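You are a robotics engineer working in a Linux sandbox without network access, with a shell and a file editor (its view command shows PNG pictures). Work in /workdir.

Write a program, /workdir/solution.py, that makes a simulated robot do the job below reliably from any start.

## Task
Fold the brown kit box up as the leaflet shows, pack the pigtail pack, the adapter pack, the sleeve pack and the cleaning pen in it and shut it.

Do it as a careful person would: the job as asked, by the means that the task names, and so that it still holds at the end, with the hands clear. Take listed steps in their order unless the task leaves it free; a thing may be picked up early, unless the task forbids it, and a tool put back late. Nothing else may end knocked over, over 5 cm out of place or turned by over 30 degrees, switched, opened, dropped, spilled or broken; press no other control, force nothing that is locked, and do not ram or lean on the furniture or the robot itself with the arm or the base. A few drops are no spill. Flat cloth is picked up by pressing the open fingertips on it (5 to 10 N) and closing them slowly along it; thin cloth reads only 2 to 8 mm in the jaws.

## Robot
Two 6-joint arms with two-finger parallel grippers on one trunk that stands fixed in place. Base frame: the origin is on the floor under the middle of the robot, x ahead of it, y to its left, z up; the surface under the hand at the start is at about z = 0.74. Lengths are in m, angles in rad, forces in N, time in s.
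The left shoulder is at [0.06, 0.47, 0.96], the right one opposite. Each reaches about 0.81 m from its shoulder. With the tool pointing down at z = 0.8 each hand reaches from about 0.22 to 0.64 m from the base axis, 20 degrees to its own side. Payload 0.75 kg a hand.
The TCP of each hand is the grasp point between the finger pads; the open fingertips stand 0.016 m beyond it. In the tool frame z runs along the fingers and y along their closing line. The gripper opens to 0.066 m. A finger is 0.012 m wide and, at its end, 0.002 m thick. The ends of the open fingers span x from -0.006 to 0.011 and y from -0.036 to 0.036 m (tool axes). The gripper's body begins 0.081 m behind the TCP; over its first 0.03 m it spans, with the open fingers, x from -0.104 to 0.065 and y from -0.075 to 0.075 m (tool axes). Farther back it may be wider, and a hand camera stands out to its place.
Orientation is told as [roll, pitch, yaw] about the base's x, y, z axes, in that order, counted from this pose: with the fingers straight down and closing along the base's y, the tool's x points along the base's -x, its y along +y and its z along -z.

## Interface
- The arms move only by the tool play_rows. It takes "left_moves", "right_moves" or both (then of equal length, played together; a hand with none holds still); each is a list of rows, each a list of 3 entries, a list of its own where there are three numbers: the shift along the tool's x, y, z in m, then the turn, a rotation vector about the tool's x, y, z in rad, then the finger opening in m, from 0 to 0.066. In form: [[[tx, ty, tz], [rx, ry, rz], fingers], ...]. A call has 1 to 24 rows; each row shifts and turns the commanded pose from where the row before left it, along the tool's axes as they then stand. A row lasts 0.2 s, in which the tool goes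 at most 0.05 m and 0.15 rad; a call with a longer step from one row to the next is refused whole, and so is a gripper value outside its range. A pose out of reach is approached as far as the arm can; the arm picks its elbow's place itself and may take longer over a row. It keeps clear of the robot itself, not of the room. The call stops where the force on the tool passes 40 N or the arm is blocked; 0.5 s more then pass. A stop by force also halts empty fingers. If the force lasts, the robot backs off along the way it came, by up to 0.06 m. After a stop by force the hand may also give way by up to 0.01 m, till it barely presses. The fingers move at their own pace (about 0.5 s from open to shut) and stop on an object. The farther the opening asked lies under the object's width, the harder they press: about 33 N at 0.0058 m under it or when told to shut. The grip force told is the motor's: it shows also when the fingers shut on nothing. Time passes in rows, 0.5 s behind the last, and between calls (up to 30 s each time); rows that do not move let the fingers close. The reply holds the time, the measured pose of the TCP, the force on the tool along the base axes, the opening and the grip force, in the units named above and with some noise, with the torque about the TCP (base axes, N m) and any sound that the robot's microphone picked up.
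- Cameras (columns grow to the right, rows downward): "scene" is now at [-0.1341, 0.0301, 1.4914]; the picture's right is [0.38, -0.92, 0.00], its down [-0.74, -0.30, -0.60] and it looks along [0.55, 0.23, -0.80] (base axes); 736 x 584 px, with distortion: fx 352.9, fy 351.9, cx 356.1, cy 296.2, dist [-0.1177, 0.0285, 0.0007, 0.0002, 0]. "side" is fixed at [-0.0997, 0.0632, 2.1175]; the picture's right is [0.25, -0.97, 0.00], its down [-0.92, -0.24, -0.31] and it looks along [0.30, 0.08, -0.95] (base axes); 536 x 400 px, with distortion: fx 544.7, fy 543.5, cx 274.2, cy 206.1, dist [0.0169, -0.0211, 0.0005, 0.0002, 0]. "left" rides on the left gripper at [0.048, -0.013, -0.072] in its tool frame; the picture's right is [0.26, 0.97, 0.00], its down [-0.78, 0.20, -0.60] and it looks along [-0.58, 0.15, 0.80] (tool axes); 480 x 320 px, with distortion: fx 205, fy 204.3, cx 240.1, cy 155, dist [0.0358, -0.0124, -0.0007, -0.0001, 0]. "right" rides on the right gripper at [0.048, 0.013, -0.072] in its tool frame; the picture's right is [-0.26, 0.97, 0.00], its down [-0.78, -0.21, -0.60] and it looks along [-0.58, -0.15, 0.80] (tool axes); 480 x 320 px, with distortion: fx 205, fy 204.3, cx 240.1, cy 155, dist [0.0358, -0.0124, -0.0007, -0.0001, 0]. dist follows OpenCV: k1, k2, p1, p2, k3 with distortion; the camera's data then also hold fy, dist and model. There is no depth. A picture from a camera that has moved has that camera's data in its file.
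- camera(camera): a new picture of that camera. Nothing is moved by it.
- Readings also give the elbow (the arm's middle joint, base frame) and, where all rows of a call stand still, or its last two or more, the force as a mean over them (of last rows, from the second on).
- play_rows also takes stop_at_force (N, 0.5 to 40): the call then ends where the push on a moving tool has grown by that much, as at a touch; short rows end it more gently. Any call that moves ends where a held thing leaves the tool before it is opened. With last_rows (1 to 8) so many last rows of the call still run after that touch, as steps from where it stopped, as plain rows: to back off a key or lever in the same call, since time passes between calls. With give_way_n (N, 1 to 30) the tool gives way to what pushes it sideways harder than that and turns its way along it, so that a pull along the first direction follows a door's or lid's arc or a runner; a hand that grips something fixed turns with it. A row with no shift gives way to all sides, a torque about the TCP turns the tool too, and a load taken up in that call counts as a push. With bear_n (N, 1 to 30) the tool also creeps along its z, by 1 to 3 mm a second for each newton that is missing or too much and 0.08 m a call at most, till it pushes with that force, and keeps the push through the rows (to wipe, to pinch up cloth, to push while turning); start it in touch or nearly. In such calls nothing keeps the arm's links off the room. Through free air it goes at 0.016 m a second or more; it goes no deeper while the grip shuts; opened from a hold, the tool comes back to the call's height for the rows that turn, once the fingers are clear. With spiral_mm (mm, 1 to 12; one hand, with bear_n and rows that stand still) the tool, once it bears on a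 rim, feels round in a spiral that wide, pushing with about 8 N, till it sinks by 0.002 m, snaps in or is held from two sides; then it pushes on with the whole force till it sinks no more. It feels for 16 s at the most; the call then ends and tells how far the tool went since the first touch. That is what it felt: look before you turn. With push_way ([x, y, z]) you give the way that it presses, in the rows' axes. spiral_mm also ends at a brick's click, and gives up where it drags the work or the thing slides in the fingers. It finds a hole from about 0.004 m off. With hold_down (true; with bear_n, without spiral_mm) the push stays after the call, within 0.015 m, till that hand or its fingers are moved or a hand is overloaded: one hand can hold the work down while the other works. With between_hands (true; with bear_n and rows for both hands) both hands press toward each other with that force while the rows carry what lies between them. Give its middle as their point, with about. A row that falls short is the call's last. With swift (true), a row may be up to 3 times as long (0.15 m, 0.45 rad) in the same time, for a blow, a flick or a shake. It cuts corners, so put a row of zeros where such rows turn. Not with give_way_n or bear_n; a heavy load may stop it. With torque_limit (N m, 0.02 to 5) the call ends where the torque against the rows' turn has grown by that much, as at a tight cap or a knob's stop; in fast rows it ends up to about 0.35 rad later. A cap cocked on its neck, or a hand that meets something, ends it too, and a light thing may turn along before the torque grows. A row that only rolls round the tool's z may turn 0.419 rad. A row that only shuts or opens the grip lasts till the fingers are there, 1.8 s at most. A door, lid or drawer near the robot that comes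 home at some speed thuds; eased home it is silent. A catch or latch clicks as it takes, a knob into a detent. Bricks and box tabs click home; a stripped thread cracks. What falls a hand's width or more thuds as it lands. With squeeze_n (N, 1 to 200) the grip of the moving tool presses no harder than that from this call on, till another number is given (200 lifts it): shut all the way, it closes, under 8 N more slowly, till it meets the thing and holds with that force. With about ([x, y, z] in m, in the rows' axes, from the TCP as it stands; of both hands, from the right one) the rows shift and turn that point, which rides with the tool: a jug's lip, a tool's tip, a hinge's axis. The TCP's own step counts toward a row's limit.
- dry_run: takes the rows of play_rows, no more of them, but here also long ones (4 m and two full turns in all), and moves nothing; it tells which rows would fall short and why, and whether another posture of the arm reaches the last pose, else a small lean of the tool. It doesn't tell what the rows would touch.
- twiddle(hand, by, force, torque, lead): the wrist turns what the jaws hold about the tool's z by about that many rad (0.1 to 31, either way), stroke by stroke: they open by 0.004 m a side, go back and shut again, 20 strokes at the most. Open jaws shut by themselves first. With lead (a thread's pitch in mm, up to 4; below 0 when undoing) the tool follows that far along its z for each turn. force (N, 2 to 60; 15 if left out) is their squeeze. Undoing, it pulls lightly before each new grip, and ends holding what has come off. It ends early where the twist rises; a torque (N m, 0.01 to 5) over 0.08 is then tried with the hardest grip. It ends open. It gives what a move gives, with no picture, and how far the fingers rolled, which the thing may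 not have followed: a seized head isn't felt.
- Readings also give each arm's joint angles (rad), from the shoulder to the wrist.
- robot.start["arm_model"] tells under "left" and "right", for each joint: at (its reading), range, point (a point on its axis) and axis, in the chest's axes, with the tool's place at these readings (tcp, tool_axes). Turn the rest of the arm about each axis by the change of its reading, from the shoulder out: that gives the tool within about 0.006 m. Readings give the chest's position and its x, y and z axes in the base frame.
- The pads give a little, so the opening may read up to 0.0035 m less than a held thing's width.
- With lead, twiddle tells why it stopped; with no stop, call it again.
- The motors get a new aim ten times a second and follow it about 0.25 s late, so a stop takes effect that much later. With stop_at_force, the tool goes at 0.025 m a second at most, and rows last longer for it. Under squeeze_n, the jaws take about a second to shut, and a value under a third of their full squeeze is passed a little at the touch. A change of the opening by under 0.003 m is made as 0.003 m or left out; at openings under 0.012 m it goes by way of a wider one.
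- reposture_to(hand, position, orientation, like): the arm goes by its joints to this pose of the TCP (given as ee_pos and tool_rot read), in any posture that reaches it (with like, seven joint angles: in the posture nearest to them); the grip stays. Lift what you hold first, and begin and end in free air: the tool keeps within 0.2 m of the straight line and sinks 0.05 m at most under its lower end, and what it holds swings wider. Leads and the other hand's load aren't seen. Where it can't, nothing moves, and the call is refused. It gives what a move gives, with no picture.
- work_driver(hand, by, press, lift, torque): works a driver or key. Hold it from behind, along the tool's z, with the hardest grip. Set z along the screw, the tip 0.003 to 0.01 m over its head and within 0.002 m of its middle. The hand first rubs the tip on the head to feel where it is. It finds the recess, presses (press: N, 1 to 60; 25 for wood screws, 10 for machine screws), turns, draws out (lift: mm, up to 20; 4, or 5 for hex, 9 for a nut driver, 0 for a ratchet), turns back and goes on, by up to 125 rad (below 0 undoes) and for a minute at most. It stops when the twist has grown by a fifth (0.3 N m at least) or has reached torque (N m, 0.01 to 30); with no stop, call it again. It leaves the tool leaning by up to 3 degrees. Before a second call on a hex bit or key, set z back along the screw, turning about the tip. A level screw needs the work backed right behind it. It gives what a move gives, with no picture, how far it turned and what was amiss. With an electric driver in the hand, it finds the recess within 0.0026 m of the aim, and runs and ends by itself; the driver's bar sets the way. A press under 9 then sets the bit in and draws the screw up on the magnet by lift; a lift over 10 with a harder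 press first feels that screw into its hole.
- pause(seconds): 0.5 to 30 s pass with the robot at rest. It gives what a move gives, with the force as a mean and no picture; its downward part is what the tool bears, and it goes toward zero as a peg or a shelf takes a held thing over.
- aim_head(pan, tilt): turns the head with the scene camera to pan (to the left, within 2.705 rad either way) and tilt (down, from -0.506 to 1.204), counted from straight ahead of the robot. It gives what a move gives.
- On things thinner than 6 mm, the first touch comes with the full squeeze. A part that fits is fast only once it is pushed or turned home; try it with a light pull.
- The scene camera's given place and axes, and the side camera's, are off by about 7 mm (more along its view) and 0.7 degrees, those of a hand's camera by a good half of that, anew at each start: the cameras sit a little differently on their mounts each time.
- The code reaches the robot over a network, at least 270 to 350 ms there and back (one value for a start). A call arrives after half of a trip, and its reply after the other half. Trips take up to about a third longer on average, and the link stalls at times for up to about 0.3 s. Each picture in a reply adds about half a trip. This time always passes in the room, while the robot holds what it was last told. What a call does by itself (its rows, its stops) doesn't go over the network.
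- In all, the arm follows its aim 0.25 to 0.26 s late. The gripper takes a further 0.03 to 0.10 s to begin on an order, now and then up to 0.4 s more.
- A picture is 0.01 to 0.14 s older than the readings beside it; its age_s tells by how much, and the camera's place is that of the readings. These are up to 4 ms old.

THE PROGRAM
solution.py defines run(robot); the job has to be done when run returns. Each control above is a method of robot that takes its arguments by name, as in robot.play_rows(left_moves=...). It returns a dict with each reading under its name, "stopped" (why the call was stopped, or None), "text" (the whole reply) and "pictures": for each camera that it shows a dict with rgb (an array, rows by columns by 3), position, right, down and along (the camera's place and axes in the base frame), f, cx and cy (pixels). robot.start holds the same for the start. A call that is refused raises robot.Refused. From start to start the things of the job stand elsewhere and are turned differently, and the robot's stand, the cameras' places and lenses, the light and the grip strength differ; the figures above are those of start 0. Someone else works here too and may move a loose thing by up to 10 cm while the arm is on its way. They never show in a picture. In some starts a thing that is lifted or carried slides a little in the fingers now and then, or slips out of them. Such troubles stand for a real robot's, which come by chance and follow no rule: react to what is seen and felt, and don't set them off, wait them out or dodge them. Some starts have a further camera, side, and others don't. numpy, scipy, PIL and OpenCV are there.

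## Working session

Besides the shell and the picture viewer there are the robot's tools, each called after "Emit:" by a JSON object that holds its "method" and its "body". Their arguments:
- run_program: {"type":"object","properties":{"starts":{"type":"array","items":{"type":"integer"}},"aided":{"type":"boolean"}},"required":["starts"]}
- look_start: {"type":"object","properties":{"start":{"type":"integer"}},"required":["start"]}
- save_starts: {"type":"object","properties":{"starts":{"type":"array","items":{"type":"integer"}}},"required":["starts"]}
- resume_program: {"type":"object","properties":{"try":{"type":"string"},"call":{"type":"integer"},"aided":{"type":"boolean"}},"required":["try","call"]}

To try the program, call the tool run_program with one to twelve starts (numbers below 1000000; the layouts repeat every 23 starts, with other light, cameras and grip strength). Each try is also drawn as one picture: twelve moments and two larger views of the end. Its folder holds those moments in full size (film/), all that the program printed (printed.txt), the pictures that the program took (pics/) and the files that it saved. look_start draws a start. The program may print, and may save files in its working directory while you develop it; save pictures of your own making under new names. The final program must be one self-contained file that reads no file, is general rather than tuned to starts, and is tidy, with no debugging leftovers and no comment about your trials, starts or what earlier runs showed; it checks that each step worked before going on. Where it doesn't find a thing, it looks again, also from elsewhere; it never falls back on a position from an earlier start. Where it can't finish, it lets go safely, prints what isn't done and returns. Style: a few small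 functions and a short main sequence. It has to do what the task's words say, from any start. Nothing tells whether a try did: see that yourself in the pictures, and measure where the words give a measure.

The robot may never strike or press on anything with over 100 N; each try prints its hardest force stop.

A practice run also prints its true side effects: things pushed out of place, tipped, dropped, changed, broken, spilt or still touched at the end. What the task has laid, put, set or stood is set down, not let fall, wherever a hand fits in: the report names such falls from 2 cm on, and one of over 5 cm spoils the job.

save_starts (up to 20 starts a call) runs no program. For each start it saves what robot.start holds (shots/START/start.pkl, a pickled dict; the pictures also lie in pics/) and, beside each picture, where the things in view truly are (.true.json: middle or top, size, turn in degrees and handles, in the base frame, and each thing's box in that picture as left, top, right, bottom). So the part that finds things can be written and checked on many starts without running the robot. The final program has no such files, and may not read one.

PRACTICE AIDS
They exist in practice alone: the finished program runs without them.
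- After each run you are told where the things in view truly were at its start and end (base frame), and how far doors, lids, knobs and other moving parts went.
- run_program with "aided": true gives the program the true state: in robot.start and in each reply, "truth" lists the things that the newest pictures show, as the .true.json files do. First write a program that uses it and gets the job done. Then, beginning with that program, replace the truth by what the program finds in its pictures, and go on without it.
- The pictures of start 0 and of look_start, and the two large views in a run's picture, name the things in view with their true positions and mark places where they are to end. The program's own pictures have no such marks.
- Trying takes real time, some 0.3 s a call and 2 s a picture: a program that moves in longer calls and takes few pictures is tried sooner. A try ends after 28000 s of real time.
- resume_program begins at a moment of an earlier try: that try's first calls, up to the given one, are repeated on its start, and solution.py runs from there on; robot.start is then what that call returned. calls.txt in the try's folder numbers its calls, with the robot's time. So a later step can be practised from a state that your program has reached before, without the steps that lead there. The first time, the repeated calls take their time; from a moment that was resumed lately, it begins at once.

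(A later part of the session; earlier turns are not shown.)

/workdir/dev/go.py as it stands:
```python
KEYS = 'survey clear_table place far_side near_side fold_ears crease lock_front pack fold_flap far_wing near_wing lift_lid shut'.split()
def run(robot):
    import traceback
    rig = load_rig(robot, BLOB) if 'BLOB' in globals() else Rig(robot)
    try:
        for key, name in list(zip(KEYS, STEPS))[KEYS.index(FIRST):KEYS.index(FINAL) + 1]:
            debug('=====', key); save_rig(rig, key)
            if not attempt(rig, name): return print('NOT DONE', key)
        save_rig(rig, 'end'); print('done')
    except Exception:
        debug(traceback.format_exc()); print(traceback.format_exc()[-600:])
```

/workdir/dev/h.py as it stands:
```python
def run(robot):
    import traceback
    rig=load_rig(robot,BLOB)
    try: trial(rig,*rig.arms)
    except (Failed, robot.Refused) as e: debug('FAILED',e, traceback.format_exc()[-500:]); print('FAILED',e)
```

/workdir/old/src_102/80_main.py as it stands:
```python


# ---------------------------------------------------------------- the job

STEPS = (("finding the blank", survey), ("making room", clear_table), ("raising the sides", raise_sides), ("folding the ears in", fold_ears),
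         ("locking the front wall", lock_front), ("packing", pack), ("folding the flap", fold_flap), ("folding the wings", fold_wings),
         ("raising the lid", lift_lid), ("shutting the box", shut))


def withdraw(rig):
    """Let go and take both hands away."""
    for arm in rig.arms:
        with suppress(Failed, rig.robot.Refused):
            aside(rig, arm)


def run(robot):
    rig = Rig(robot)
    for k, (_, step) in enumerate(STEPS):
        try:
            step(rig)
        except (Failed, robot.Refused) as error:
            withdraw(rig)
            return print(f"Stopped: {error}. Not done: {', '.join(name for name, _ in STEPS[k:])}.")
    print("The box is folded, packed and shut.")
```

```bash
cd /workdir; cat src/70_pack.py src/75_close.py src/80_main.py
```

```text
# ---------------------------------------------------------------- packing

SLOTS = {"pigtail pack": (-36, -29), "adapter pack": (-38, 46), "sleeve pack": (40, -30), "cleaning pen": (10, 28)}


def sight_items(rig, arm=None):
    """How well each loose item fits in a new picture, and its pose."""
    view = rig.look(arm)
    return Plan(view, clutter(rig, view)).find([name for name in ITEMS if name not in rig.packed])


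def find_items(rig):
    """Look for the loose items with the head, and from several places with a hand for those that the head doesn't see."""
    for arm in rig.arms:
        aside(rig, arm)
    found = sight_items(rig)
    hidden = [name for name, (score, _) in found.items() if score < 0.3]
    for x, y, spin in ((0.27, -0.15, 180), (0.27, -0.28, 150), (0.27, 0, -170), (0.4, -0.15, 180), (0.4, -0.3, 150)):
        if any(found[name][0] < 0.45 for name in hidden):
            rig.go(rig.right, frame(tool(spin, 15, spin + 180), (x, y, 0.96)), wait=1)
            closer = sight_items(rig, rig.right)
            found.update({name: closer[name] for name in hidden if closer[name][0] > found[name][0]})
    rig.items = {name: pose for name, (score, pose) in found.items() if score > 0.15}
    debug('items', {n[:3]: p.round(3) for n, p in rig.items.items()})


def plan_carry(rig, name, targets):
    """The best way to take an item to one of some poses: the arm, the opening, the grasp on the item and the pose at the end."""
    item, ways = on_table(*rig.items[name]), []
    for arm, target, spin, lean, tilt, along, gap in product(rig.arms, targets, (0, 180), (20, -20, 0, 27, -27), (0, 9, -9), (0, 0.015, -0.015), (0.02, 0.01)):
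        grip = min(ITEMS[name][1] / 1000 + gap, OPEN)
        grasp = tip_at((along, 0, 0.006), tool(spin, lean))
        tilted = hinge(X, Z * 0.006, np.radians(tilt)) @ grasp
        fingers = place(item, [(along + x, s * (grip / 2 + 0.01), 0) for s in (-1, 1) for x in (-0.008, 0.008)])
        margin = min(room(rig, arm, np.array([item @ tilted, target @ grasp]), grip).min(), off_items(rig, fingers, name).min() + 0.006)
        if margin > 0:
            cost = abs(between(item, target)[2]) / 1000 - min(margin, 0.01) + abs(tilt) / 3000 + abs(along) / 5 + abs(lean) / 30000 - gap / 5 + 0.002 * (arm is rig.left)
            ways.append((cost, arm, grip, tilted, target @ grasp))
    for _, arm, grip, grasp, end in sorted(ways, key=lambda way: way[0]):
        postures = [arm.posture(pose) for pose in (item @ grasp, end)]
        if all(q is not None and abs(q[5]) < 2.7 for q in postures):
            return arm, grip, grasp, end
    return None


def holds(arm, name):
    return -0.006 < arm.width - ITEMS[name][1] / 1000 < 0.004


def pick(rig, name, targets):
    """Grip an item after a close look; gives the arm and the pose in which it sets the item on a target, or None."""
    for _ in range(3):
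        way, before = plan_carry(rig, name, targets), rig.items[name]
        if way is None:
            return None
        arm, grip, grasp, end = way
        aside(rig, other(rig, arm))
        hop(rig, arm, backed(on_table(*before) @ grasp, 0.075), grip, 110)
        score, rig.items[name] = sight_items(rig, arm)[name]
        if score < 0.15:
            return None
        moved = between(on_table(*before), on_table(*rig.items[name]))
        rig.items[name][2] = before[2] + (moved[2] + np.pi / 2) % np.pi - np.pi / 2
        if np.linalg.norm(moved[3:]) < 0.015 and abs(rig.items[name][2] - before[2]) < 0.25:
            start = on_table(*rig.items[name]) @ grasp
            if rig.move({arm: [backed(start, 0.03), start]}, 0.015, wait=1):
                snap(rig, 'at item', arm, on_table(*rig.items[name]))
                set_grip(rig, arm, 0, 12)
                snap(rig, 'gripped', arm, on_table(*rig.items[name]))
                if holds(arm, name):
                    return arm, end
            return release(rig, arm, grip)


def carry(rig, name, targets):
    """Pick an item up and set it down at one of some poses. Tells whether it got there."""
    picked = pick(rig, name, targets)
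    if picked is None:
        return False
    (arm, end), start = picked, picked[0].goal
    done = rig.move({arm: [raised(start, 85), raised(end, 85)]}, 0.025) and holds(arm, name)
    if not done and holds(arm, name):
        rig.move({arm: [raised(start, 85), raised(start, 25), start]}, 0.012, wait=1)
    done = done and rig.move({arm: [raised(end, 25), end]}, 0.012, wait=1) and holds(arm, name)
    snap(rig, 'put', arm)
    release(rig, arm, ITEMS[name][1] / 1000 + 0.008)
    return done


def slots(rig, name):
    return [rig.box @ frame(turn(Z * yaw), np.r_[SLOTS[name], 3] / 1000) for yaw in (np.pi / 2, -np.pi / 2)]


def draw_nearer(rig, name):
    """Press on an item that no grasp reaches and draw it a little toward where the hands reach well."""
    top = np.r_[rig.items[name][:2], TABLE + ITEMS[name][2] / 1000 + 0.002]
    ends = [top + 0.05 * heading(bearing) for bearing in range(0, 360, 15)]
    end = min(ends, key=lambda end: np.linalg.norm(end[:2] - (0.38, -0.13)) - min(off_items(rig, end, name), 0.04) / 2)
    arm = rig.right if reaching(rig, rig.right, (top, end)) is not None else rig.left
    rotation = reaching(rig, arm, (top, end))
    if rotation is None:
        raise Failed(f"the {name} is out of reach")
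    aside(rig, other(rig, arm))
    hop(rig, arm, tip_at(top + 0.015 * Z, rotation), 0)
    press(rig, arm, tip_at(top, rotation), 7)
    lead = 7 * (0.4 * unit(end - top) - Z)
    rig.move({arm: [Mark(tip_at(top, rotation), lead), Mark(tip_at(end, rotation), lead)]}, 0.008, wait=1)
    snap(rig, 'drawn', arm)
    aside(rig, arm)


def move_item(rig, name, targets):
    """Bring an item to one of some poses, or else nearer. Tells whether it got there."""
    if plan_carry(rig, name, targets) is None:
        return draw_nearer(rig, name)
    return carry(rig, name, targets)


def outline(name, poses):
    """Points round an item that lies at each x, y and yaw."""
    half = np.add(ITEMS[name][:2], (40 * (name == "cleaning pen"), 0)) / 2000
    rim = np.array([(x * half[0], y * half[1], 0) for x, y in product((-1, 0, 1), repeat=2)])
    return np.array([place(on_table(*pose), rim) for pose in np.reshape(poses, (-1, 3))])


def off_work(site, points):
    """How far points are from the room that the blank and the hands need at a site."""
    x, y, _ = np.moveaxis(place(np.linalg.inv(site), points), -1, 0)
    return np.minimum(np.maximum(np.abs(x - 0.025) - 0.19, -0.17 - y), np.maximum(np.abs(x - 0.025) - 0.13, -0.265 - y))


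def free_spots(rig, name, site, table):
    """Some poses for an item that are out of the way and on the table, whose known part is given as a polygon."""
    poses = np.array(list(product(np.arange(0.26, 0.56, 0.015), np.arange(-0.3, 0.1, 0.015), np.arange(4) * np.pi / 4)))
    points = outline(name, poses)
    inside = np.array([cv2.pointPolygonTest(table, (x, y), True) for x, y, _ in poses])
    margin = np.min([off_work(site, points).min(1) - 0.005, off_work(rig.box, points).min(1) + 0.05, off_items(rig, points, name).min(1) - 0.02,
                     off_leaflet(rig, points).min(1) - 0.03, inside + 0.035], 0)
    cost = np.linalg.norm(poses[:, :2] - (0.38, -0.13), axis=1) / 20 - np.minimum(margin, 0.012)
    return [on_table(*poses[k]) @ frame(turn(Z * half)) for k in np.argsort(cost)[:4] if margin[k] > -0.005 for half in (0, np.pi)]


def clear_table(rig):
    """Move the items that lie where the blank is to be folded."""
    site = side_station(rig, "far")
    find_items(rig)
    known = [place(rig.box, RIM), place(rig.leaflet, [(0, -0.2, 0), (0, 0.2, 0)])] + [outline(*item)[0] for item in rig.items.items()]
    table = cv2.convexHull(np.vstack(known)[:, :2].astype(np.float32))
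    for _ in range(8):
        blocking = sorted((off_work(site, outline(name, pose)).min(), name) for name, pose in rig.items.items())
        moves = [(name, spots) for gap, name in blocking if gap < 0 and (spots := free_spots(rig, name, site, table))]
        debug('blocking', [(round(g, 3), n) for g, n in blocking if g < 0], [(n, s[0][:2, 3]) for n, s in moves])
        if not moves:
            break
        move_item(rig, *moves[0])
        find_items(rig)
    aside(rig, rig.right)


def pack(rig):
    """Slide the tray to where the right hand reaches into it, and put the items in, the nearest first."""
    inside = (rig.right, spot(np.eye(4), (0, 46, 9), tool(90, 20, 90)), OPEN)
    bring(rig, station(rig, 0.34, 0.07, inside), LID)
    find_items(rig)
    for _ in range(16):
        if not rig.items:
            break
        locate(rig)
        name = max(rig.items, key=lambda name: rig.items[name][1])
        if move_item(rig, name, slots(rig, name)):
            rig.packed.add(name)
            del rig.items[name]
        else:
            find_items(rig)
    aside(rig, rig.right)
    things(rig)
    if len(rig.packed) < len(ITEMS):
        raise Failed("not packed: " + ", ".join(set(ITEMS) - rig.packed))


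# ---------------------------------------------------------------- the lid

WALL_TOP = Hold("right", (0, -89, 57), tool(0, 35, 90), 15)
BEHIND = spot(np.eye(4), (-30, 385, 16), tool(0, 52, -90))


def on_lid(x, y=218):
    return Hold("right", (x, y, 6), tool(70, 35, 80))


def fold_flap(rig):
    """Crease the flap only so far that it stays springy: it is what keeps the lid shut."""
    site = station(rig, 0.36, -0.11, on_lid(0, 200).on(rig))
    bring(rig, site, LID, WALL_TOP)
    aside(rig, rig.left)
    bring(rig, site, on_lid(0, 200))
    fold(rig, "flap", 44.2, -90, 115, leans=(25, 45))


def fold_wing(rig, end):
    """Fold a wing flat onto the lid, so that it springs back no further than upright."""
    s = ENDS[end]
    edge = finger(crease_frame(np.eye(4), end + " wing", 10 * s), tool(90 * s), 51, 0).pose
    bring(rig, station(rig, 0.374 - 0.014 * s, -0.11, (rig.left, edge, 0.056), on_lid(-35 * s).on(rig)), on_lid(-35 * s))
    fold(rig, end + " wing", 43.2, 90 * s, 178, (10 * s, 22 * s), 30)


def on_panel(name, point, back, lid, flap=0):
    """Where a point of the flat blank is when the back wall, the lid and the flap stand at some angles."""
    return 1000 * place(panel_poses(np.eye(4), {"back wall": back, "lid": lid, "flap": flap})[name], np.divide(point, 1000))


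def on_wing(back):
    """The tool's pose on the box for holding the near wing when the back wall stands at an angle."""
    rotation = turn(X * np.radians(back)) @ turn(Y * np.radians(10)) @ tool(-90, np.interp(back, (0, 40), (-15, 20)) - back, 90)
    return spot(np.eye(4), on_panel("lid", (-83.5, 245, 22), back, 0), rotation)


def lift_lid(rig):
    """Take the lid by its near wing and raise it with the back wall, so that it stays ajar of the table."""
    left = rig.left
    bring(rig, station(rig, 0.375, -0.11, (left, on_wing(0), 0.04), WALL_TOP.on(rig)), WALL_TOP, LID)
    hop(rig, left, rig.box @ on_wing(0), 0.04, 100)
    set_grip(rig, left, 0, 8)
    snap(rig, 'pinched', left)
    require(left.width > 0.001, "the wing is not between the fingers")
    work(rig, left, [rig.box @ on_wing(back) for back in (5, 10, 20, 30, 40, 50, 60, 66, 50, 40, 30, 20)], 12, wait=1)
    set_grip(rig, left, 30)
    rig.go(left, backed(left.goal, 0.06))
    hop(rig, left, rig.box @ BEHIND, 0, 140)
    locate(rig, {"back wall": 15})
    snap(rig, 'behind', left)
    require(rig.folds["back wall"] > 7, "the lid does not stay raised")


def swing_lid(rig):
    """Get under the lid and push it over the tray, which the other hand holds down till the flap comes near."""
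    left, right = rig.arms
    low = tool(0, 44, 90)

    def behind_lid(t, force=1.5, gap=2):
        back = min(0.88 * t, 90)
        point = on_panel("lid", (-35, 289.5, -gap - 24 * np.tan(np.radians(max(0, 60 - t)))), back, t - back)
        rotation = tool(0, np.interp(t, (30, 70, 130, 160), (52, 60, 58, 50)), -90)
        return pushing(spot(rig.box, point, rotation), rig.box, force * np.array([0, -sin(t), cos(t)]))

    let_go(rig, right)
    work(rig, right, [spot(rig.box, (0, -89, 68), low)], 8)
    press(rig, right, spot(rig.box, (0, -89, 58), low), 9)
    work(rig, left, [spot(rig.box, (-30, 305, 16), tool(0, 52, -90))] + [behind_lid(t) for t in (25, 35, 45, *range(60, 141, 10), 147)], 12, wait=1)
    snap(rig, '147', left)
    let_go(rig, right)
    work(rig, right, [spot(rig.box, (0, -110, 76), low), spot(rig.box, (0, -160, 90), low)], 8)
    work(rig, left, [behind_lid(153), behind_lid(158)], 10, wait=1)
    rig.folds["back wall"] = 90
    locate(rig, {"lid": 67, "flap": 60})
    snap(rig, '158', left)
    rig.go(right, spot(rig.box, (25, -160, 150), tool(0, 25, 90)), frame(position=(0, -0.01, 0.03)) @ straddle(rig, 68, 55).pose, grip=straddle(rig, 68, 55).grip)
    work(rig, right, [straddle(rig, 69, 55)], 6, wait=1)
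    snap(rig, 'on flap', right)
    work(rig, left, [behind_lid(158, 0), behind_lid(158, 0, 25)], 8)


def straddle(rig, lid, flap, down=30):
    """The mark with one finger on the lid and the other on its flap."""
    on_top, in_front = on_panel("lid", (25, 292, -1), 90, lid), on_panel("flap", (25, 318.3 + down, -1), 90, lid, flap)
    _, ahead, up = on_top - in_front
    return Mark(spot(rig.box, (on_top + in_front) / 2, tool(0, np.degrees(np.arctan2(up, ahead)), 90)), grip=np.hypot(ahead, up) / 1000)


def tuck(rig):
    """Bend the flap in behind the front wall and press the lid home, with the other hand behind the back wall."""
    left, right = rig.arms
    rear = tool(90, 35, -90)

    def on_top(lid, lean, grip, force=2):
        return pushing(spot(rig.box, on_panel("lid", (25, 292, -1), 90, lid), tool(0, lean, 90), grip / 2), rig.box, (0, 0, -force), grip / 1000)

    rig.go(left, frame(position=0.09 * rig.box[:3, 1]) @ left.goal, spot(rig.box, (20, 125, 110), rear), spot(rig.box, (20, 118, 45), rear), grip=0.06)
    work(rig, left, [spot(rig.box, (20, 102, 42), rear)], 6, wait=1)
    snap(rig, 'backed', left)
    for mark in [straddle(rig, *pair) for pair in ((70, 72), (71, 90), (72, 108), (76, 108), (80, 104, 22))]:
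        work(rig, right, [mark], 4, wait=1)
    snap(rig, 'in', right)
    for mark in (on_top(81, 25, 42), on_top(84, 10, 42), on_top(87, 0, 40), on_top(90, 0, 36), on_top(90, 0, 36, 8)):
        work(rig, right, [mark], 4, wait=1)
    snap(rig, 'home', right)
    work(rig, right, [right.goal, raised(right.goal, 70)], 5)
    aside(rig, right)
    work(rig, left, [spot(rig.box, (20, 125, 45), rear)], 10)
    aside(rig, left)


def shut(rig):
    """Swing the lid over and tuck its flap in."""
    if not rig.right.push.any():
        hold(rig, WALL_TOP)
        hop(rig, rig.left, rig.box @ BEHIND, 0, 140)
    swing_lid(rig)
    tuck(rig)
    snap(rig, 'shut', rig.left)
    locate(rig, {"back wall": 90, "lid": 90, "flap": 90}, *({"back wall": back, "lid": lid, "flap": 60} for back, lid in ((85, 70), (70, 55), (45, 40))))
    require(rig.folds["back wall"] + rig.folds["lid"] > 171, "the lid does not stay shut")


# ---------------------------------------------------------------- the job

STEPS = {
    "find the blank": survey,
    "make room": clear_table,
    "place the blank": place_blank,
    "raise the far side": partial(raise_side, end="far"),
    "raise the near side": partial(raise_side, end="near"),
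    "fold the ears in": fold_ears,
    "crease the wall top": crease_wall_top,
    "lock the front wall": lock_front,
    "pack the items": pack,
    "fold the flap": fold_flap,
    "fold the far wing": partial(fold_wing, end="far"),
    "fold the near wing": partial(fold_wing, end="near"),
    "raise the lid": lift_lid,
    "shut the box": shut}


def attempt(rig, name):
    """Try a step a few times, with the hands taken away in between. Tells whether it worked."""
    for _ in range(4):
        try:
            STEPS[name](rig)
            return True
        except (Failed, rig.robot.Refused) as fault:
            debug('FAILED', name, fault, __import__('traceback').format_exc()[-400:] if 'stopped' in str(fault) else '')
            print(f"Could not {name}: {fault}.")
            withdraw(rig)
    return False


def run(robot):
    rig, names = Rig(robot), list(STEPS)
    for k, name in enumerate(names):
        if not attempt(rig, name):
            return print("Not done:", ", ".join(names[k:]))
    print("The box is folded, packed and shut.")
```

```bash
cd /workdir; cat src/30_view.py src/45_box.py src/50_survey.py src/58_room.py
```

```text
# ---------------------------------------------------------------- pictures

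def camera_pose(picture):
    axes = np.transpose([picture["right"], picture["down"], picture["along"]])
    return frame(turn(turn_of(axes)), picture["position"])


def sample(image, pixels, outside=0.0):
    return map_coordinates(image, [pixels[..., 1], pixels[..., 0]], order=1, cval=outside)


class View:
    """A picture, its camera's pose, how brown each pixel is and where the black robot hides the view."""

    def __init__(self, picture, pose, arm=None):
        self.rgb, self.pose, self.arm = picture["rgb"], pose, arm
        self.q = arm.q if arm else None
        self.focus = np.array([picture["f"], picture["fy"]])
        self.centre = np.array([picture["cx"], picture["cy"]])
        self.dist = np.array(picture["dist"], float)
        self.colour = cv2.GaussianBlur(self.rgb.astype(np.float32), (0, 0), 0.7)
        red, _, blue = self.colour.transpose(2, 0, 1)
        self.brown = (red - blue) / (red + blue + 12)
        self.red = np.ascontiguousarray(red)
        light = self.colour.max(2)
        dark = ((light < np.where(self.near_platform(), 0.72, 0.4) * np.percentile(light, 85)) & (self.brown < 0.2) | (light < 22)).astype(np.uint8)
        dark = cv2.morphologyEx(dark, cv2.MORPH_OPEN, np.ones((5, 5), np.uint8))
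        self.hidden = cv2.dilate(dark, np.ones((5, 5), np.uint8)).astype(np.float32)

    def near_platform(self):
        """The pixels of a head picture in which the robot's grey platform may hide the table."""
        rows, columns = np.indices(self.brown.shape)
        edge = self.project(np.array([(0.25, y, TABLE) for y in np.linspace(0.8, -0.7, 30)]))
        return self.arm is None and rows > np.interp(columns, *edge.T)

    def project(self, points, pose=None):
        pose = self.pose if pose is None else pose
        local = (points - pose[:3, 3]) @ pose[:3, :3]
        flat = local[..., :2] / np.maximum(local[..., 2:], 1e-3)
        r2 = np.minimum((flat ** 2).sum(-1, keepdims=True), 3)
        tangential = 2 * flat * (flat @ self.dist[[3, 2]])[..., None] + r2 * self.dist[[3, 2]]
        return (flat * (1 + self.dist[0] * r2 + self.dist[1] * r2 ** 2) + tangential) * self.focus + self.centre


def peak(response, offsets, least):
    """For each row of responses: whether it has a clear peak, and at which offset."""
    k = np.clip(response.argmax(1), 1, len(offsets) - 2)
    before, top, after = (response[np.arange(len(k)), k + i] for i in (-1, 0, 1))
    finer = np.clip((before - after) / np.minimum(2 * (before - 2 * top + after), -1e-6), -1, 1)
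    clear = (top > least) & (np.minimum(before, after) > 0) & (top >= np.maximum(before, after))
    return clear, offsets[k] + finer * (offsets[1] - offsets[0])


# ---------------------------------------------------------------- the box as it is folded

ENDS = {"near": -1, "far": 1}


def both(half):
    return half + [(-x, y) for x, y in half[::-1]]


def flat_panels():
    """Each panel's parent, a point of its hinge, the bearing in which it lies from there and its corners, in mm."""
    panels = {
        "floor": (None, (0, 0), 0, both([(91.5, -91.5), (91.5, 91.5)])),
        "front wall": ("floor", (0, -91.5), -90, both([(91.5, -144.5), (91.5, -91.5)])),
        "wall top": ("front wall", (0, -144.5), -90, both([(87, -151.4), (88, -144.5)])),
        "inner wall": ("wall top", (0, -151.4), -90, both([(87, -201.5), (87, -151.4)])),
        "back wall": ("floor", (0, 91.6), 90, both([(91.5, 91.5), (91.5, 144.5)])),
        "lid": ("back wall", (0, 144.5), 90, both([(87.3, 144.5), (87.3, 318.3)])),
        "flap": ("lid", (0, 318.3), 90, both([(84, 318.3), (72, 362.5)]))}
    ear = np.array([(94.5, 88), (143, 88), (143, 127), (133, 147), (94.5, 147)])
    wing = np.array([(87.3, 150), (98, 154), (108, 162), (118, 175), (130.5, 200), (130.5, 295), (87.3, 308)])
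    for name, s in ENDS.items():
        corners = np.array([(91.5, -88), (144.7, -88), (144.7, 88), (91.5, 88)])
        panels[name + " side"] = ("floor", (91.5 * s, 0), 90 - 90 * s, corners * (s, 1))
        panels[name + " front ear"] = (name + " side", (118 * s, -88.2), -90, ear * (s, -1))
        panels[name + " back ear"] = (name + " side", (118 * s, 88.2), 90, ear * (s, 1))
        panels[name + " wing"] = ("lid", (87.3 * s, 245), 90 - 90 * s, wing * (s, 1))
    return panels


def slab(corners):
    """A panel's corners on both faces, and pairs of points along its rims, each a small step apart."""
    rim = [(a + s * unit(b - a), a + (s + 1) * unit(b - a)) for a, b in zip(np.array(corners), np.roll(corners, -1, 0))
           for s in np.arange(3, np.linalg.norm(b - a) - 2.5, 4)]
    return [np.vstack([np.insert(np.array(points, float), 2, z, axis=-1) for z in (0, 3)]) / 1000 for points in (corners, rim)]


PANELS = flat_panels()
SLABS = {name: slab(panel[3]) for name, panel in PANELS.items()}


def panel_poses(box, folds):
    """Where each panel is, given the folds' angles in degrees."""
    poses = {}
    for name, (parent, point, bearing, _) in PANELS.items():
        poses[name] = poses.get(parent, box) @ hinge(heading(bearing - 90), np.r_[point, 1.5] / 1000, np.radians(folds.get(name, 0)))
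    return poses


def draw_box(view, box, folds):
    """The pixels that the box covers."""
    mask, poses = np.zeros(view.brown.shape, np.uint8), panel_poses(box, folds)
    for name, (corners, _) in SLABS.items():
        cv2.fillConvexPoly(mask, cv2.convexHull((16 * view.project(place(poses[name], corners))).astype(np.int32)), 1, shift=4)
    return mask.astype(np.float32)


def match_outline(view, box, folds, reach):
    """For each panel, the points of it on the box's outline, where they truly show, and the outline's normals there."""
    mask, poses, offsets, matches = draw_box(view, box, folds), panel_poses(box, folds), np.arange(-reach, reach + 0.1, 0.5), {}
    for name, (corners, rim) in SLABS.items():
        pixels, ahead = view.project(place(poses[name], rim)).transpose(1, 0, 2)
        across = unit(ahead - pixels)[:, ::-1] * (1, -1)
        hull = view.project(place(poses[name], corners))
        across *= np.sign(((pixels - hull.mean(0)) * across).sum(1, keepdims=True))
        outermost = ((hull - pixels[:, None]) * across[:, None]).sum(2).max(1) < 0.1
        free = outermost & (sample(mask, pixels + 2.5 * across, 1) + sample(mask, pixels + 5 * across, 1) == 0)
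        line, side = pixels[:, None] + offsets[:, None] * across[:, None], 1.5 * across[:, None]
        step = sample(view.brown, line - side) - sample(view.brown, line + side)
        step[sample(view.hidden, line - side, 1) + sample(view.hidden, line + side, 1) > 0] = 0
        clear, offset = peak(step, offsets, 0.06)
        matches[name] = np.c_[rim[:, 0], pixels + offset[:, None] * across, across][free & clear]
    return matches


def fit_box(views, box, folds, loose, reaches=(10, 6, 3, 2)):
    """Fit the box's place and the loose folds to its outline; also tells how many points of the outline fit."""
    def unpack(x):
        return box @ frame(turn(Z * x[2]), (x[0], x[1], 0)), {**folds, **{n: folds.get(n, 0) + a for n, a in zip(loose, x[3:])}}

    def residuals(x):
        poses = panel_poses(*unpack(x))
        return np.concatenate([misses(view, np.linalg.solve(poses[name], view.pose), found)
                               for view, match in zip(views, matches) for name, found in match.items() if len(found)] + [x / spread])

    spread, limit = np.r_[0.02, 0.02, 0.1, [10] * len(loose)], np.r_[1, 1, 1, [16] * len(loose)]
    x = np.zeros(len(spread))
    for reach in reaches:
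        matches = [match_outline(view, *unpack(x), reach) for view in views]
        fit = least_squares(residuals, x, bounds=(-limit, limit), x_scale=spread, loss="soft_l1" if reach > 5 else "cauchy", f_scale=max(reach / 6, 0.5))
        x = fit.x
    return *unpack(x), int((np.abs(fit.fun[:-len(x)]) < 1).sum())


def table_grid(cell):
    """Points on the table, x down the rows and y along the columns."""
    x, y = np.meshgrid(np.arange(-0.1, 0.8, cell), np.arange(-0.6, 0.8, cell), indexing="ij")
    return np.stack([x, y, np.full_like(x, TABLE)], -1)


def card_map(view):
    """From 0.5 where a pixel is as brown as card to -0.5 where it is like the table, and 0 where it is hidden."""
    pixels = view.project(table_grid(0.01))
    table = np.median(sample(view.brown, pixels)[sample(view.hidden, pixels, 1) == 0])
    return (np.clip((view.brown - table) / 0.12, 0, 1) - 0.5) * (1 - view.hidden)


def search_box(view, box, folds, turns):
    """Search the whole table for a brown patch of the shape that the box has near a pose, turned by one of some angles."""
    cell, size, eye = 0.004, 105, view.pose[:3, 3]
    grid = table_grid(cell)
    brown, found = sample(card_map(view), view.project(grid)).astype(np.float32), []
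    for angle in np.radians(turns):
        turned, shape = box @ frame(turn(Z * angle)), np.zeros((2 * size + 1,) * 2, np.float32)
        for name, pose in panel_poses(turned, folds).items():
            corners = place(pose, SLABS[name][0]) - eye
            cells = (eye + corners * (TABLE - eye[2]) / corners[:, 2:] - box[:3, 3]) / cell + size
            cv2.fillConvexPoly(shape, cv2.convexHull(cells[:, 1::-1].round().astype(np.int32)), 1)
        score = cv2.filter2D(brown, -1, 2 * shape - cv2.dilate(shape, np.ones((9, 9))), borderType=cv2.BORDER_CONSTANT)
        found.append((score.max(), frame(turned[:3, :3], grid[np.unravel_index(score.argmax(), score.shape)])))
    return max(found, key=lambda guess: guess[0])[1]


def locate(rig, *guesses, turns=range(-24, 25, 3)):
    """Look where the box is and, from guesses at them, how some folds stand. Tells how far it is from where it was thought to be."""
    view, before, fits = rig.look(), rig.box, []
    for guess in guesses or [{}]:
        folds = {**rig.folds, **guess}
        fits += [fit_box([view], start, folds, list(guess)) for start in (before, search_box(view, before, folds, turns))]
    brown = card_map(view)
    box, folds, count = max(fits, key=lambda fit: fit[2] + (brown * draw_box(view, *fit[:2])).sum() / 2)
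    debug("located", box[:2, 3].round(3), np.degrees(yaw_of(box)).round(1), {n: round(folds[n]) for g in guesses for n in g}, [(fit[2], int((brown * draw_box(view, *fit[:2])).sum() / 2)) for fit in fits[::2]], truth_box(rig))
    require(count >= 40, "the box is not in sight")
    rig.box, rig.folds = box, folds
    return np.linalg.norm(box[:3, 3] - before[:3, 3])


# ---------------------------------------------------------------- survey

def parked(arm):
    side = 1 if arm.name == "left" else -1
    return frame(tool(-30 * side), (0.26, 0.36 * side, 1.08))


def park(rig):
    for arm in rig.arms:
        arm.grip = OPEN
    rig.move({arm: [parked(arm)] for arm in rig.arms})


def survey_poses(arm, box):
    """Tool poses from which a hand sees much of the blank."""
    x = np.clip(box[0, 3], 0.33, 0.38)
    if arm.name == "left":
        y = np.clip(box[1, 3], 0.1, 0.22)
        spots = [(-0.06, 0.1, 0.93, 0, 10, 180), (-0.07, -0.04, 0.87, 0, 0, 0), (0, 0.04, 0.85, -80, 0, 0),
                 (0.01, -0.02, 0.85, -100, 15, 180), (0, -0.03, 0.88, 20, 25, -90), (0.02, -0.06, 0.86, 75, 20, -60)]
    else:
        y = np.clip(box[1, 3], 0.0, 0.14)
        spots = [(-0.06, -0.12, 0.93, 20, 10, 120), (-0.07, -0.09, 0.87, 0, 15, 70), (0, -0.2, 0.86, 80, 5, 90),
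                 (0, -0.14, 0.83, 100, 25, 70), (0.01, -0.1, 0.87, 40, 25, 110), (0.01, -0.08, 0.86, -60, 30, 65)]
    return [frame(tool(*spot[3:]), (x + spot[0], y + spot[1], spot[2])) for spot in spots]


def find_blank(rig):
    """Look for the blank and the leaflet, if need be with the head turned elsewhere."""
    for pan, tilt in ((0.1, 0.95), (0.35, 0.85), (-0.15, 1.05)):
        rig.note(rig.robot.aim_head(pan=pan, tilt=tilt))
        with suppress(Failed):
            locate(rig, turns=range(-70, 71, 2))
            view = rig.look()
            rig.leaflet = find_leaflet(view)
            return view
    raise Failed("the blank or the leaflet was not found")


def survey(rig):
    """Find the blank and calibrate both arms on it; it has to lie still meanwhile."""
    park(rig)
    for _ in range(3):
        head, views = find_blank(rig), []
        for arm in rig.arms:
            for pose in survey_poses(arm, rig.box):
                rig.go(arm, pose, wait=1)
                views.append(rig.look(arm))
                arm.learn()
            rig.go(arm, frame(tool(), parked(arm)[:3, 3] * (1, 0.7, 0.95)), parked(arm))
        keep("survey", (head, views, rig.box, rig.arms))
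        if locate(rig) < 0.003 and calibrate(rig, head, views):
            return find_blank(rig)
    raise Failed("the arms could not be calibrated")


# ---------------------------------------------------------------- room to work in

def off_leaflet(rig, points):
    """How far points are in front of the leaflet or beside it."""
    behind, aside, up = np.moveaxis(place(np.linalg.inv(rig.leaflet), points), -1, 0)
    return np.maximum(0.577 * up - behind, np.abs(aside) - 0.21)


def room(rig, arm, poses, grip=OPEN):
    """For tool poses, how far the arm is from the end of its reach and the hand from the robot's platform and the leaflet."""
    points = hand_points(poses, grip)
    sunk = 0 if grip else 0.06  # shut fingers are there to press, and for that the command lies lower
    platform = (points[..., ::2] - PLATFORM - (0, sunk)).max(-1)
    reach = 0.594 - np.linalg.norm(poses[..., :3, 3] - 0.2 * poses[..., :3, 2] - arm.points[1], axis=-1)
    return np.minimum(reach, np.minimum(platform, off_leaflet(rig, points) - 0.005).min(-1))


def reaching(rig, arm, points, *wanted):
    """A wanted attitude, or else the most upright one, in which the shut fingertips reach some points from above; or None."""
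    for rotation in (*wanted, *(tool(spin, lean, spin) for lean in (0, 15, -15, 25, -30, 35, 45) for spin in (0, 25, -25, 50, -50))):
        poses = np.array([tip_at(point + up * Z, rotation) for point in points for up in (0, 0.08)])
        if room(rig, arm, poses, 0).min() > 0 and all(arm.posture(pose) is not None for pose in poses):
            return rotation
    return None


def off_item(name, pose, points):
    """How far points are from an item, seen from above."""
    length, width, _ = ITEMS[name]
    local = np.abs(place(np.linalg.inv(on_table(*pose)), points)[..., :2])
    return (local - (length / 2000 + 0.02 * (name == "cleaning pen"), width / 2000)).max(-1)


def off_items(rig, points, but=None):
    return np.min([np.ones(points.shape[:-1])] + [off_item(name, pose, points) for name, pose in rig.items.items() if name != but], 0)


def station(rig, x, y, *hands):
    """The pose for the box nearest to x, y in which it is clear of the leaflet and each hand has room at its pose on the box."""
    shifts = np.array(list(product(np.arange(-0.08, 0.081, 0.005), np.arange(-0.2, 0.061, 0.01), [0])))
    card = np.vstack([place(pose, SLABS[name][0][:len(PANELS[name][3])]) for name, pose in panel_poses(np.eye(4), rig.folds).items()])
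    best = (np.inf, None)
    for yaw in np.radians(np.arange(-20, 51, 5)):
        poses = np.tile(on_table(x, y, yaw), (len(shifts), 1, 1))
        poses[:, :3, 3] += shifts
        margin = np.min([off_leaflet(rig, card @ poses[0, :3, :3].T + poses[:, None, :3, 3]).min(1) - 0.003]
                        + [room(rig, arm, poses @ pose, grip) for arm, pose, grip in hands], 0)
        cost = np.linalg.norm(shifts, axis=1) + 0.15 * (abs(yaw) + abs(yaw - yaw_of(rig.box)) / 2) - 10 * np.minimum(margin, 0)
        best = min(best, (cost.min(), poses[cost.argmin()], margin[cost.argmin()]), key=lambda found: found[0])
    debug("station", x, y, best[1][:2, 3], np.degrees(yaw_of(best[1])).round(), round(best[2], 3))
    return best[1]
```

```bash
cd /workdir; nproc; free -g; cat mk.py; cat dev/l; cat dev/at.py; python3 -c "
import json
d=json.load(open('dev/lay.json'))
for k,v in (d.items() if isinstance(d,dict) else enumerate(d)): print(k,str(v)[:260])"
```

```text
2
               total        used        free      shared  buff/cache   available
Mem:               3           0           3           0           0           3
Swap:              0           0           0
#!/usr/bin/env python3
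"""mk.py [first [final [run]]]: a development build of solution.py that runs these steps, from the run's saved state; mk.py final: the clean build;
mk.py dev/eN.py run step: an experiment from a saved state"""
import sys,glob,base64,zlib,pickle,re
a=sys.argv[1:]
def records(f):
    out=[]; f=open(f,'rb')
    try:
        while 1: out.append(pickle.load(f))
    except EOFError: return out
def blob(runs,step): return '\nBLOB=%r\n'%','.join(one(*(r.split(':')+[step])[:2]) for r in runs.split(','))
def one(run,step):
    d=glob.glob('/workdir/runs/%s*'%run)[0]
    if step[0].isdigit():
        saved=[pickle.load(open(f,'rb')) for f in glob.glob(d+'/*.pkl') if not f.endswith(('moves.pkl','looks.pkl','survey.pkl'))]
        m=[m for m in records(d+'/moves.pkl') if m['t']<=float(step)+.05][-1]; t=m['t']
        saved=sorted((r for r in saved if r['rest']['reply']['time_s']<=t),key=lambda r:r['rest']['reply']['time_s'])
        r=saved[-1] if saved else pickle.loads(zlib.decompress(base64.b64decode(re.search(r"BLOB='(.*)'",open(d+'/solution.py').read()).group(1).split(',')[int(__import__('os').environ.get('K',0))])))
        r['rest'].update(m.get('rest') or dict(box=m['box'],folds=records(d+'/looks.pkl')[-1]['folds'])); r['rest']['reply']['time_s']=t
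        for arm in r['arms']:
            s=m['arms'][arm['name']]; arm.update({k:v for k,v in s.items() if k!='pose'})
            if 'bend' not in s: arm['width']=arm['grip']=float(re.search(arm['name']+'_grip_width: (.*)',m['text']).group(1))
    else: r=pickle.load(open(f'{d}/{step}.pkl','rb'))
    r['rest']['heard']=''; t=r['rest']['reply']['time_s']; r['rest']['reply']['pictures']={}
    print(d.split('/')[-1],[l.strip() for l in open(d+'/calls.txt') if ' %s s'%t in l][:2])
    return base64.b64encode(zlib.compress(pickle.dumps(r))).decode()
if a[:1]==['final']:
    s=''.join(open(f).read() for f in sorted(glob.glob('/workdir/src/[1-8]*.py')))
    s=re.sub(r'(?m)^( *)return snap\(.*\n',r'\1return\n',s)
    s=re.sub(r'(?m)^ *(snap|debug|keep|log|log_look|things|save_rig)\(.*\n','',s)
else:
    s=''.join(open(f).read() for f in sorted(glob.glob('/workdir/src/[0-8]*.py')))
    open('/workdir/dev/core.py','w').write(s)
    if a and a[0].endswith('.py'):
        s+=blob(a[1],a[2])+open('/workdir/dev/h.py').read()+open(a[0]).read()
    else:
        s+='\nFIRST,FINAL=%r,%r\n'%((a+['survey'])[0],a[1] if len(a)>1 else 'shut')+(blob(a[2],(a+[a[0]])[3]) if len(a)>2 else '')+open('/workdir/dev/go.py').read()
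open('/workdir/solution.py','w').write(s); compile(s,'s','exec')
#!/bin/bash
# l RUN [pattern]: the log, without the routine lines
for d in /workdir/runs/$1*; do echo "## $(basename $d)"; grep -v "^   [cas]\|^   pig\|^   pressed\|^station\|^saved\|^calibration\|^\[\|^ \[\|^leaflet\|^blocking \[\] " $d/log.txt | awk '!/^located/ || /[A-Za-z]=|\{.+\}/' | cut -c1-165 | grep "${2:-.}"; done
"""at.py RUN ncols time:cam ... : saved pictures by time; scene pictures are cropped about the box"""
from pv import *
from u import grid
ims=[]; runs={}
run=sys.argv[1]
for a in sys.argv[3:]:
    if ':' not in a: run=a; continue
    r=runs.setdefault(run,None) or Run(run); runs[run]=r
    t,cam=a.split(':'); cam=dict(s='scene',l='left',r='right',w='scene')[cam]
    v,b,f=r.at(float(t),cam); im=v.rgb[...,::-1].copy()
    if a[-1]=='s':
        c=v.project(C.place(b,(0,-.05,.04))); h=int(.21*v.focus[0]); x,y=np.maximum(c.astype(int)-(h,h*2//3),0)
        im=cv2.resize(im[y:y+h*4//3,x:x+2*h],(480,320),interpolation=cv2.INTER_CUBIC)
    im=np.clip(255*(im/255)**.7,0,255).astype(np.uint8); cv2.putText(im,a,(4,14),0,.5,(0,255,255)); ims.append(im)
cv2.imwrite('a.png',grid(ims,int(sys.argv[2])))
0 {'brown kit box': [0.378, 0.22, -21.0], 'pigtail pack': [0.481, -0.012, -12.0], 'adapter pack': [0.443, -0.103, 118.0], 'sleeve pack': [0.244, -0.035, -13.0], 'cleaning pen': [0.29, -0.108, 3.0]}
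1 {'brown kit box': [0.419, 0.138, -15.0], 'pigtail pack': [0.556, -0.209, 132.0], 'adapter pack': [0.514, -0.115, -15.0], 'sleeve pack': [0.373, -0.144, -89.0], 'cleaning pen': [0.264, -0.143, -105.0]}
2 {'brown kit box': [0.36, 0.152, 7.0], 'pigtail pack': [0.523, -0.174, -86.0], 'adapter pack': [0.446, -0.165, 168.0], 'sleeve pack': [0.365, -0.141, -91.0], 'cleaning pen': [0.285, -0.123, 79.0]}
3 {'brown kit box': [0.367, 0.068, 31.0], 'pigtail pack': [0.535, -0.273, 49.0], 'adapter pack': [0.379, -0.199, 112.0], 'sleeve pack': [0.635, -0.193, -166.0], 'cleaning pen': [0.477, -0.171, -128.0]}
4 {'brown kit box': [0.272, 0.097, 32.0], 'pigtail pack': [0.601, 0.156, 158.0], 'adapter pack': [0.544, -0.006, 178.0], 'sleeve pack': [0.568, -0.161, 116.0], 'cleaning pen': [0.45, -0.175, -73.0]}
5 {'brown kit box': [0.323, 0.05, -24.0], 'pigtail pack': [0.492, -0.23, -60.0], 'adapter pack': [0.23, -0.307, -36.0], 'sleeve pack': [0.379, -0.344, 175.0], 'cleaning pen': [0.367, -0.213, 2.0]}
6 {'brown kit box': [0.318, 0.203, 25.0], 'pigtail pack': [0.599, -0.069, 142.0], 'adapter pack': [0.494, -0.012, 74.0], 'sleeve pack': [0.241, -0.071, 107.0], 'cleaning pen': [0.378, -0.127, 47.0]}
7 {'brown kit box': [0.398, 0.134, 4.0], 'pigtail pack': [0.546, -0.128, 83.0], 'adapter pack': [0.391, -0.226, 18.0], 'sleeve pack': [0.463, -0.126, 102.0], 'cleaning pen': [0.318, -0.105, -67.0]}
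8 {'brown kit box': [0.283, 0.143, 4.0], 'pigtail pack': [0.247, -0.232, 170.0], 'adapter pack': [0.311, -0.126, -109.0], 'sleeve pack': [0.509, -0.272, -128.0], 'cleaning pen': [0.441, -0.178, -49.0]}
9 {'brown kit box': [0.345, 0.05, 16.0], 'pigtail pack': [0.477, -0.225, -162.0], 'adapter pack': [0.618, -0.141, 86.0], 'sleeve pack': [0.362, -0.258, -140.0], 'cleaning pen': [0.206, -0.188, -113.0]}
10 {'brown kit box': [0.395, 0.222, 4.0], 'pigtail pack': [0.546, -0.124, -32.0], 'adapter pack': [0.57, -0.025, -37.0], 'sleeve pack': [0.349, -0.163, -117.0], 'cleaning pen': [0.34, -0.056, -97.0]}
11 {'brown kit box': [0.401, 0.119, -13.0], 'pigtail pack': [0.536, -0.2, 69.0], 'adapter pack': [0.441, -0.12, 9.0], 'sleeve pack': [0.334, -0.24, 85.0], 'cleaning pen': [0.299, -0.135, 42.0]}
12 {'brown kit box': [0.375, 0.16, 11.0], 'pigtail pack': [0.317, -0.119, 172.0], 'adapter pack': [0.568, -0.152, 118.0], 'sleeve pack': [0.394, -0.238, 94.0], 'cleaning pen': [0.237, -0.176, -106.0]}
13 {'brown kit box': [0.249, 0.192, -2.0], 'pigtail pack': [0.479, 0.066, 141.0], 'adapter pack': [0.409, -0.168, 13.0], 'sleeve pack': [0.269, -0.157, -69.0], 'cleaning pen': [0.368, -0.037, -175.0]}
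14 {'brown kit box': [0.359, 0.162, 22.0], 'pigtail pack': [0.554, -0.081, -41.0], 'adapter pack': [0.574, -0.198, -153.0], 'sleeve pack': [0.44, -0.16, -132.0], 'cleaning pen': [0.247, -0.277, -76.0]}
15 {'brown kit box': [0.378, 0.188, 29.0], 'pigtail pack': [0.578, -0.051, -79.0], 'adapter pack': [0.428, -0.15, -95.0], 'sleeve pack': [0.339, -0.141, -64.0], 'cleaning pen': [0.248, -0.008, 79.0]}
16 {'brown kit box': [0.315, 0.001, 33.0], 'pigtail pack': [0.495, -0.264, -128.0], 'adapter pack': [0.395, -0.274, 164.0], 'sleeve pack': [0.306, -0.285, 156.0], 'cleaning pen': [0.225, -0.226, -98.0]}
17 {'brown kit box': [0.394, 0.193, 7.0], 'pigtail pack': [0.543, -0.183, -88.0], 'adapter pack': [0.51, -0.056, -81.0], 'sleeve pack': [0.407, -0.178, -158.0], 'cleaning pen': [0.24, -0.053, -89.0]}
18 {'brown kit box': [0.326, 0.26, -12.0], 'pigtail pack': [0.436, -0.112, 100.0], 'adapter pack': [0.461, 0.004, -71.0], 'sleeve pack': [0.232, -0.023, 168.0], 'cleaning pen': [0.266, -0.146, 127.0]}
19 {'brown kit box': [0.372, 0.156, 9.0], 'pigtail pack': [0.601, -0.181, -88.0], 'adapter pack': [0.521, -0.093, -91.0], 'sleeve pack': [0.381, -0.241, 167.0], 'cleaning pen': [0.428, -0.13, 6.0]}
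20 {'brown kit box': [0.302, 0.184, 17.0], 'pigtail pack': [0.436, -0.204, 178.0], 'adapter pack': [0.484, -0.047, 163.0], 'sleeve pack': [0.235, -0.113, -51.0], 'cleaning pen': [0.321, -0.085, -51.0]}
21 {'brown kit box': [0.351, 0.104, 30.0], 'pigtail pack': [0.627, -0.14, -125.0], 'adapter pack': [0.491, -0.155, -27.0], 'sleeve pack': [0.238, -0.246, 4.0], 'cleaning pen': [0.375, -0.203, 151.0]}
22 {'brown kit box': [0.314, 0.131, -14.0], 'pigtail pack': [0.517, 0.057, -16.0], 'adapter pack': [0.507, -0.03, 19.0], 'sleeve pack': [0.311, -0.098, 164.0], 'cleaning pen': [0.383, -0.191, -33.0]}
```

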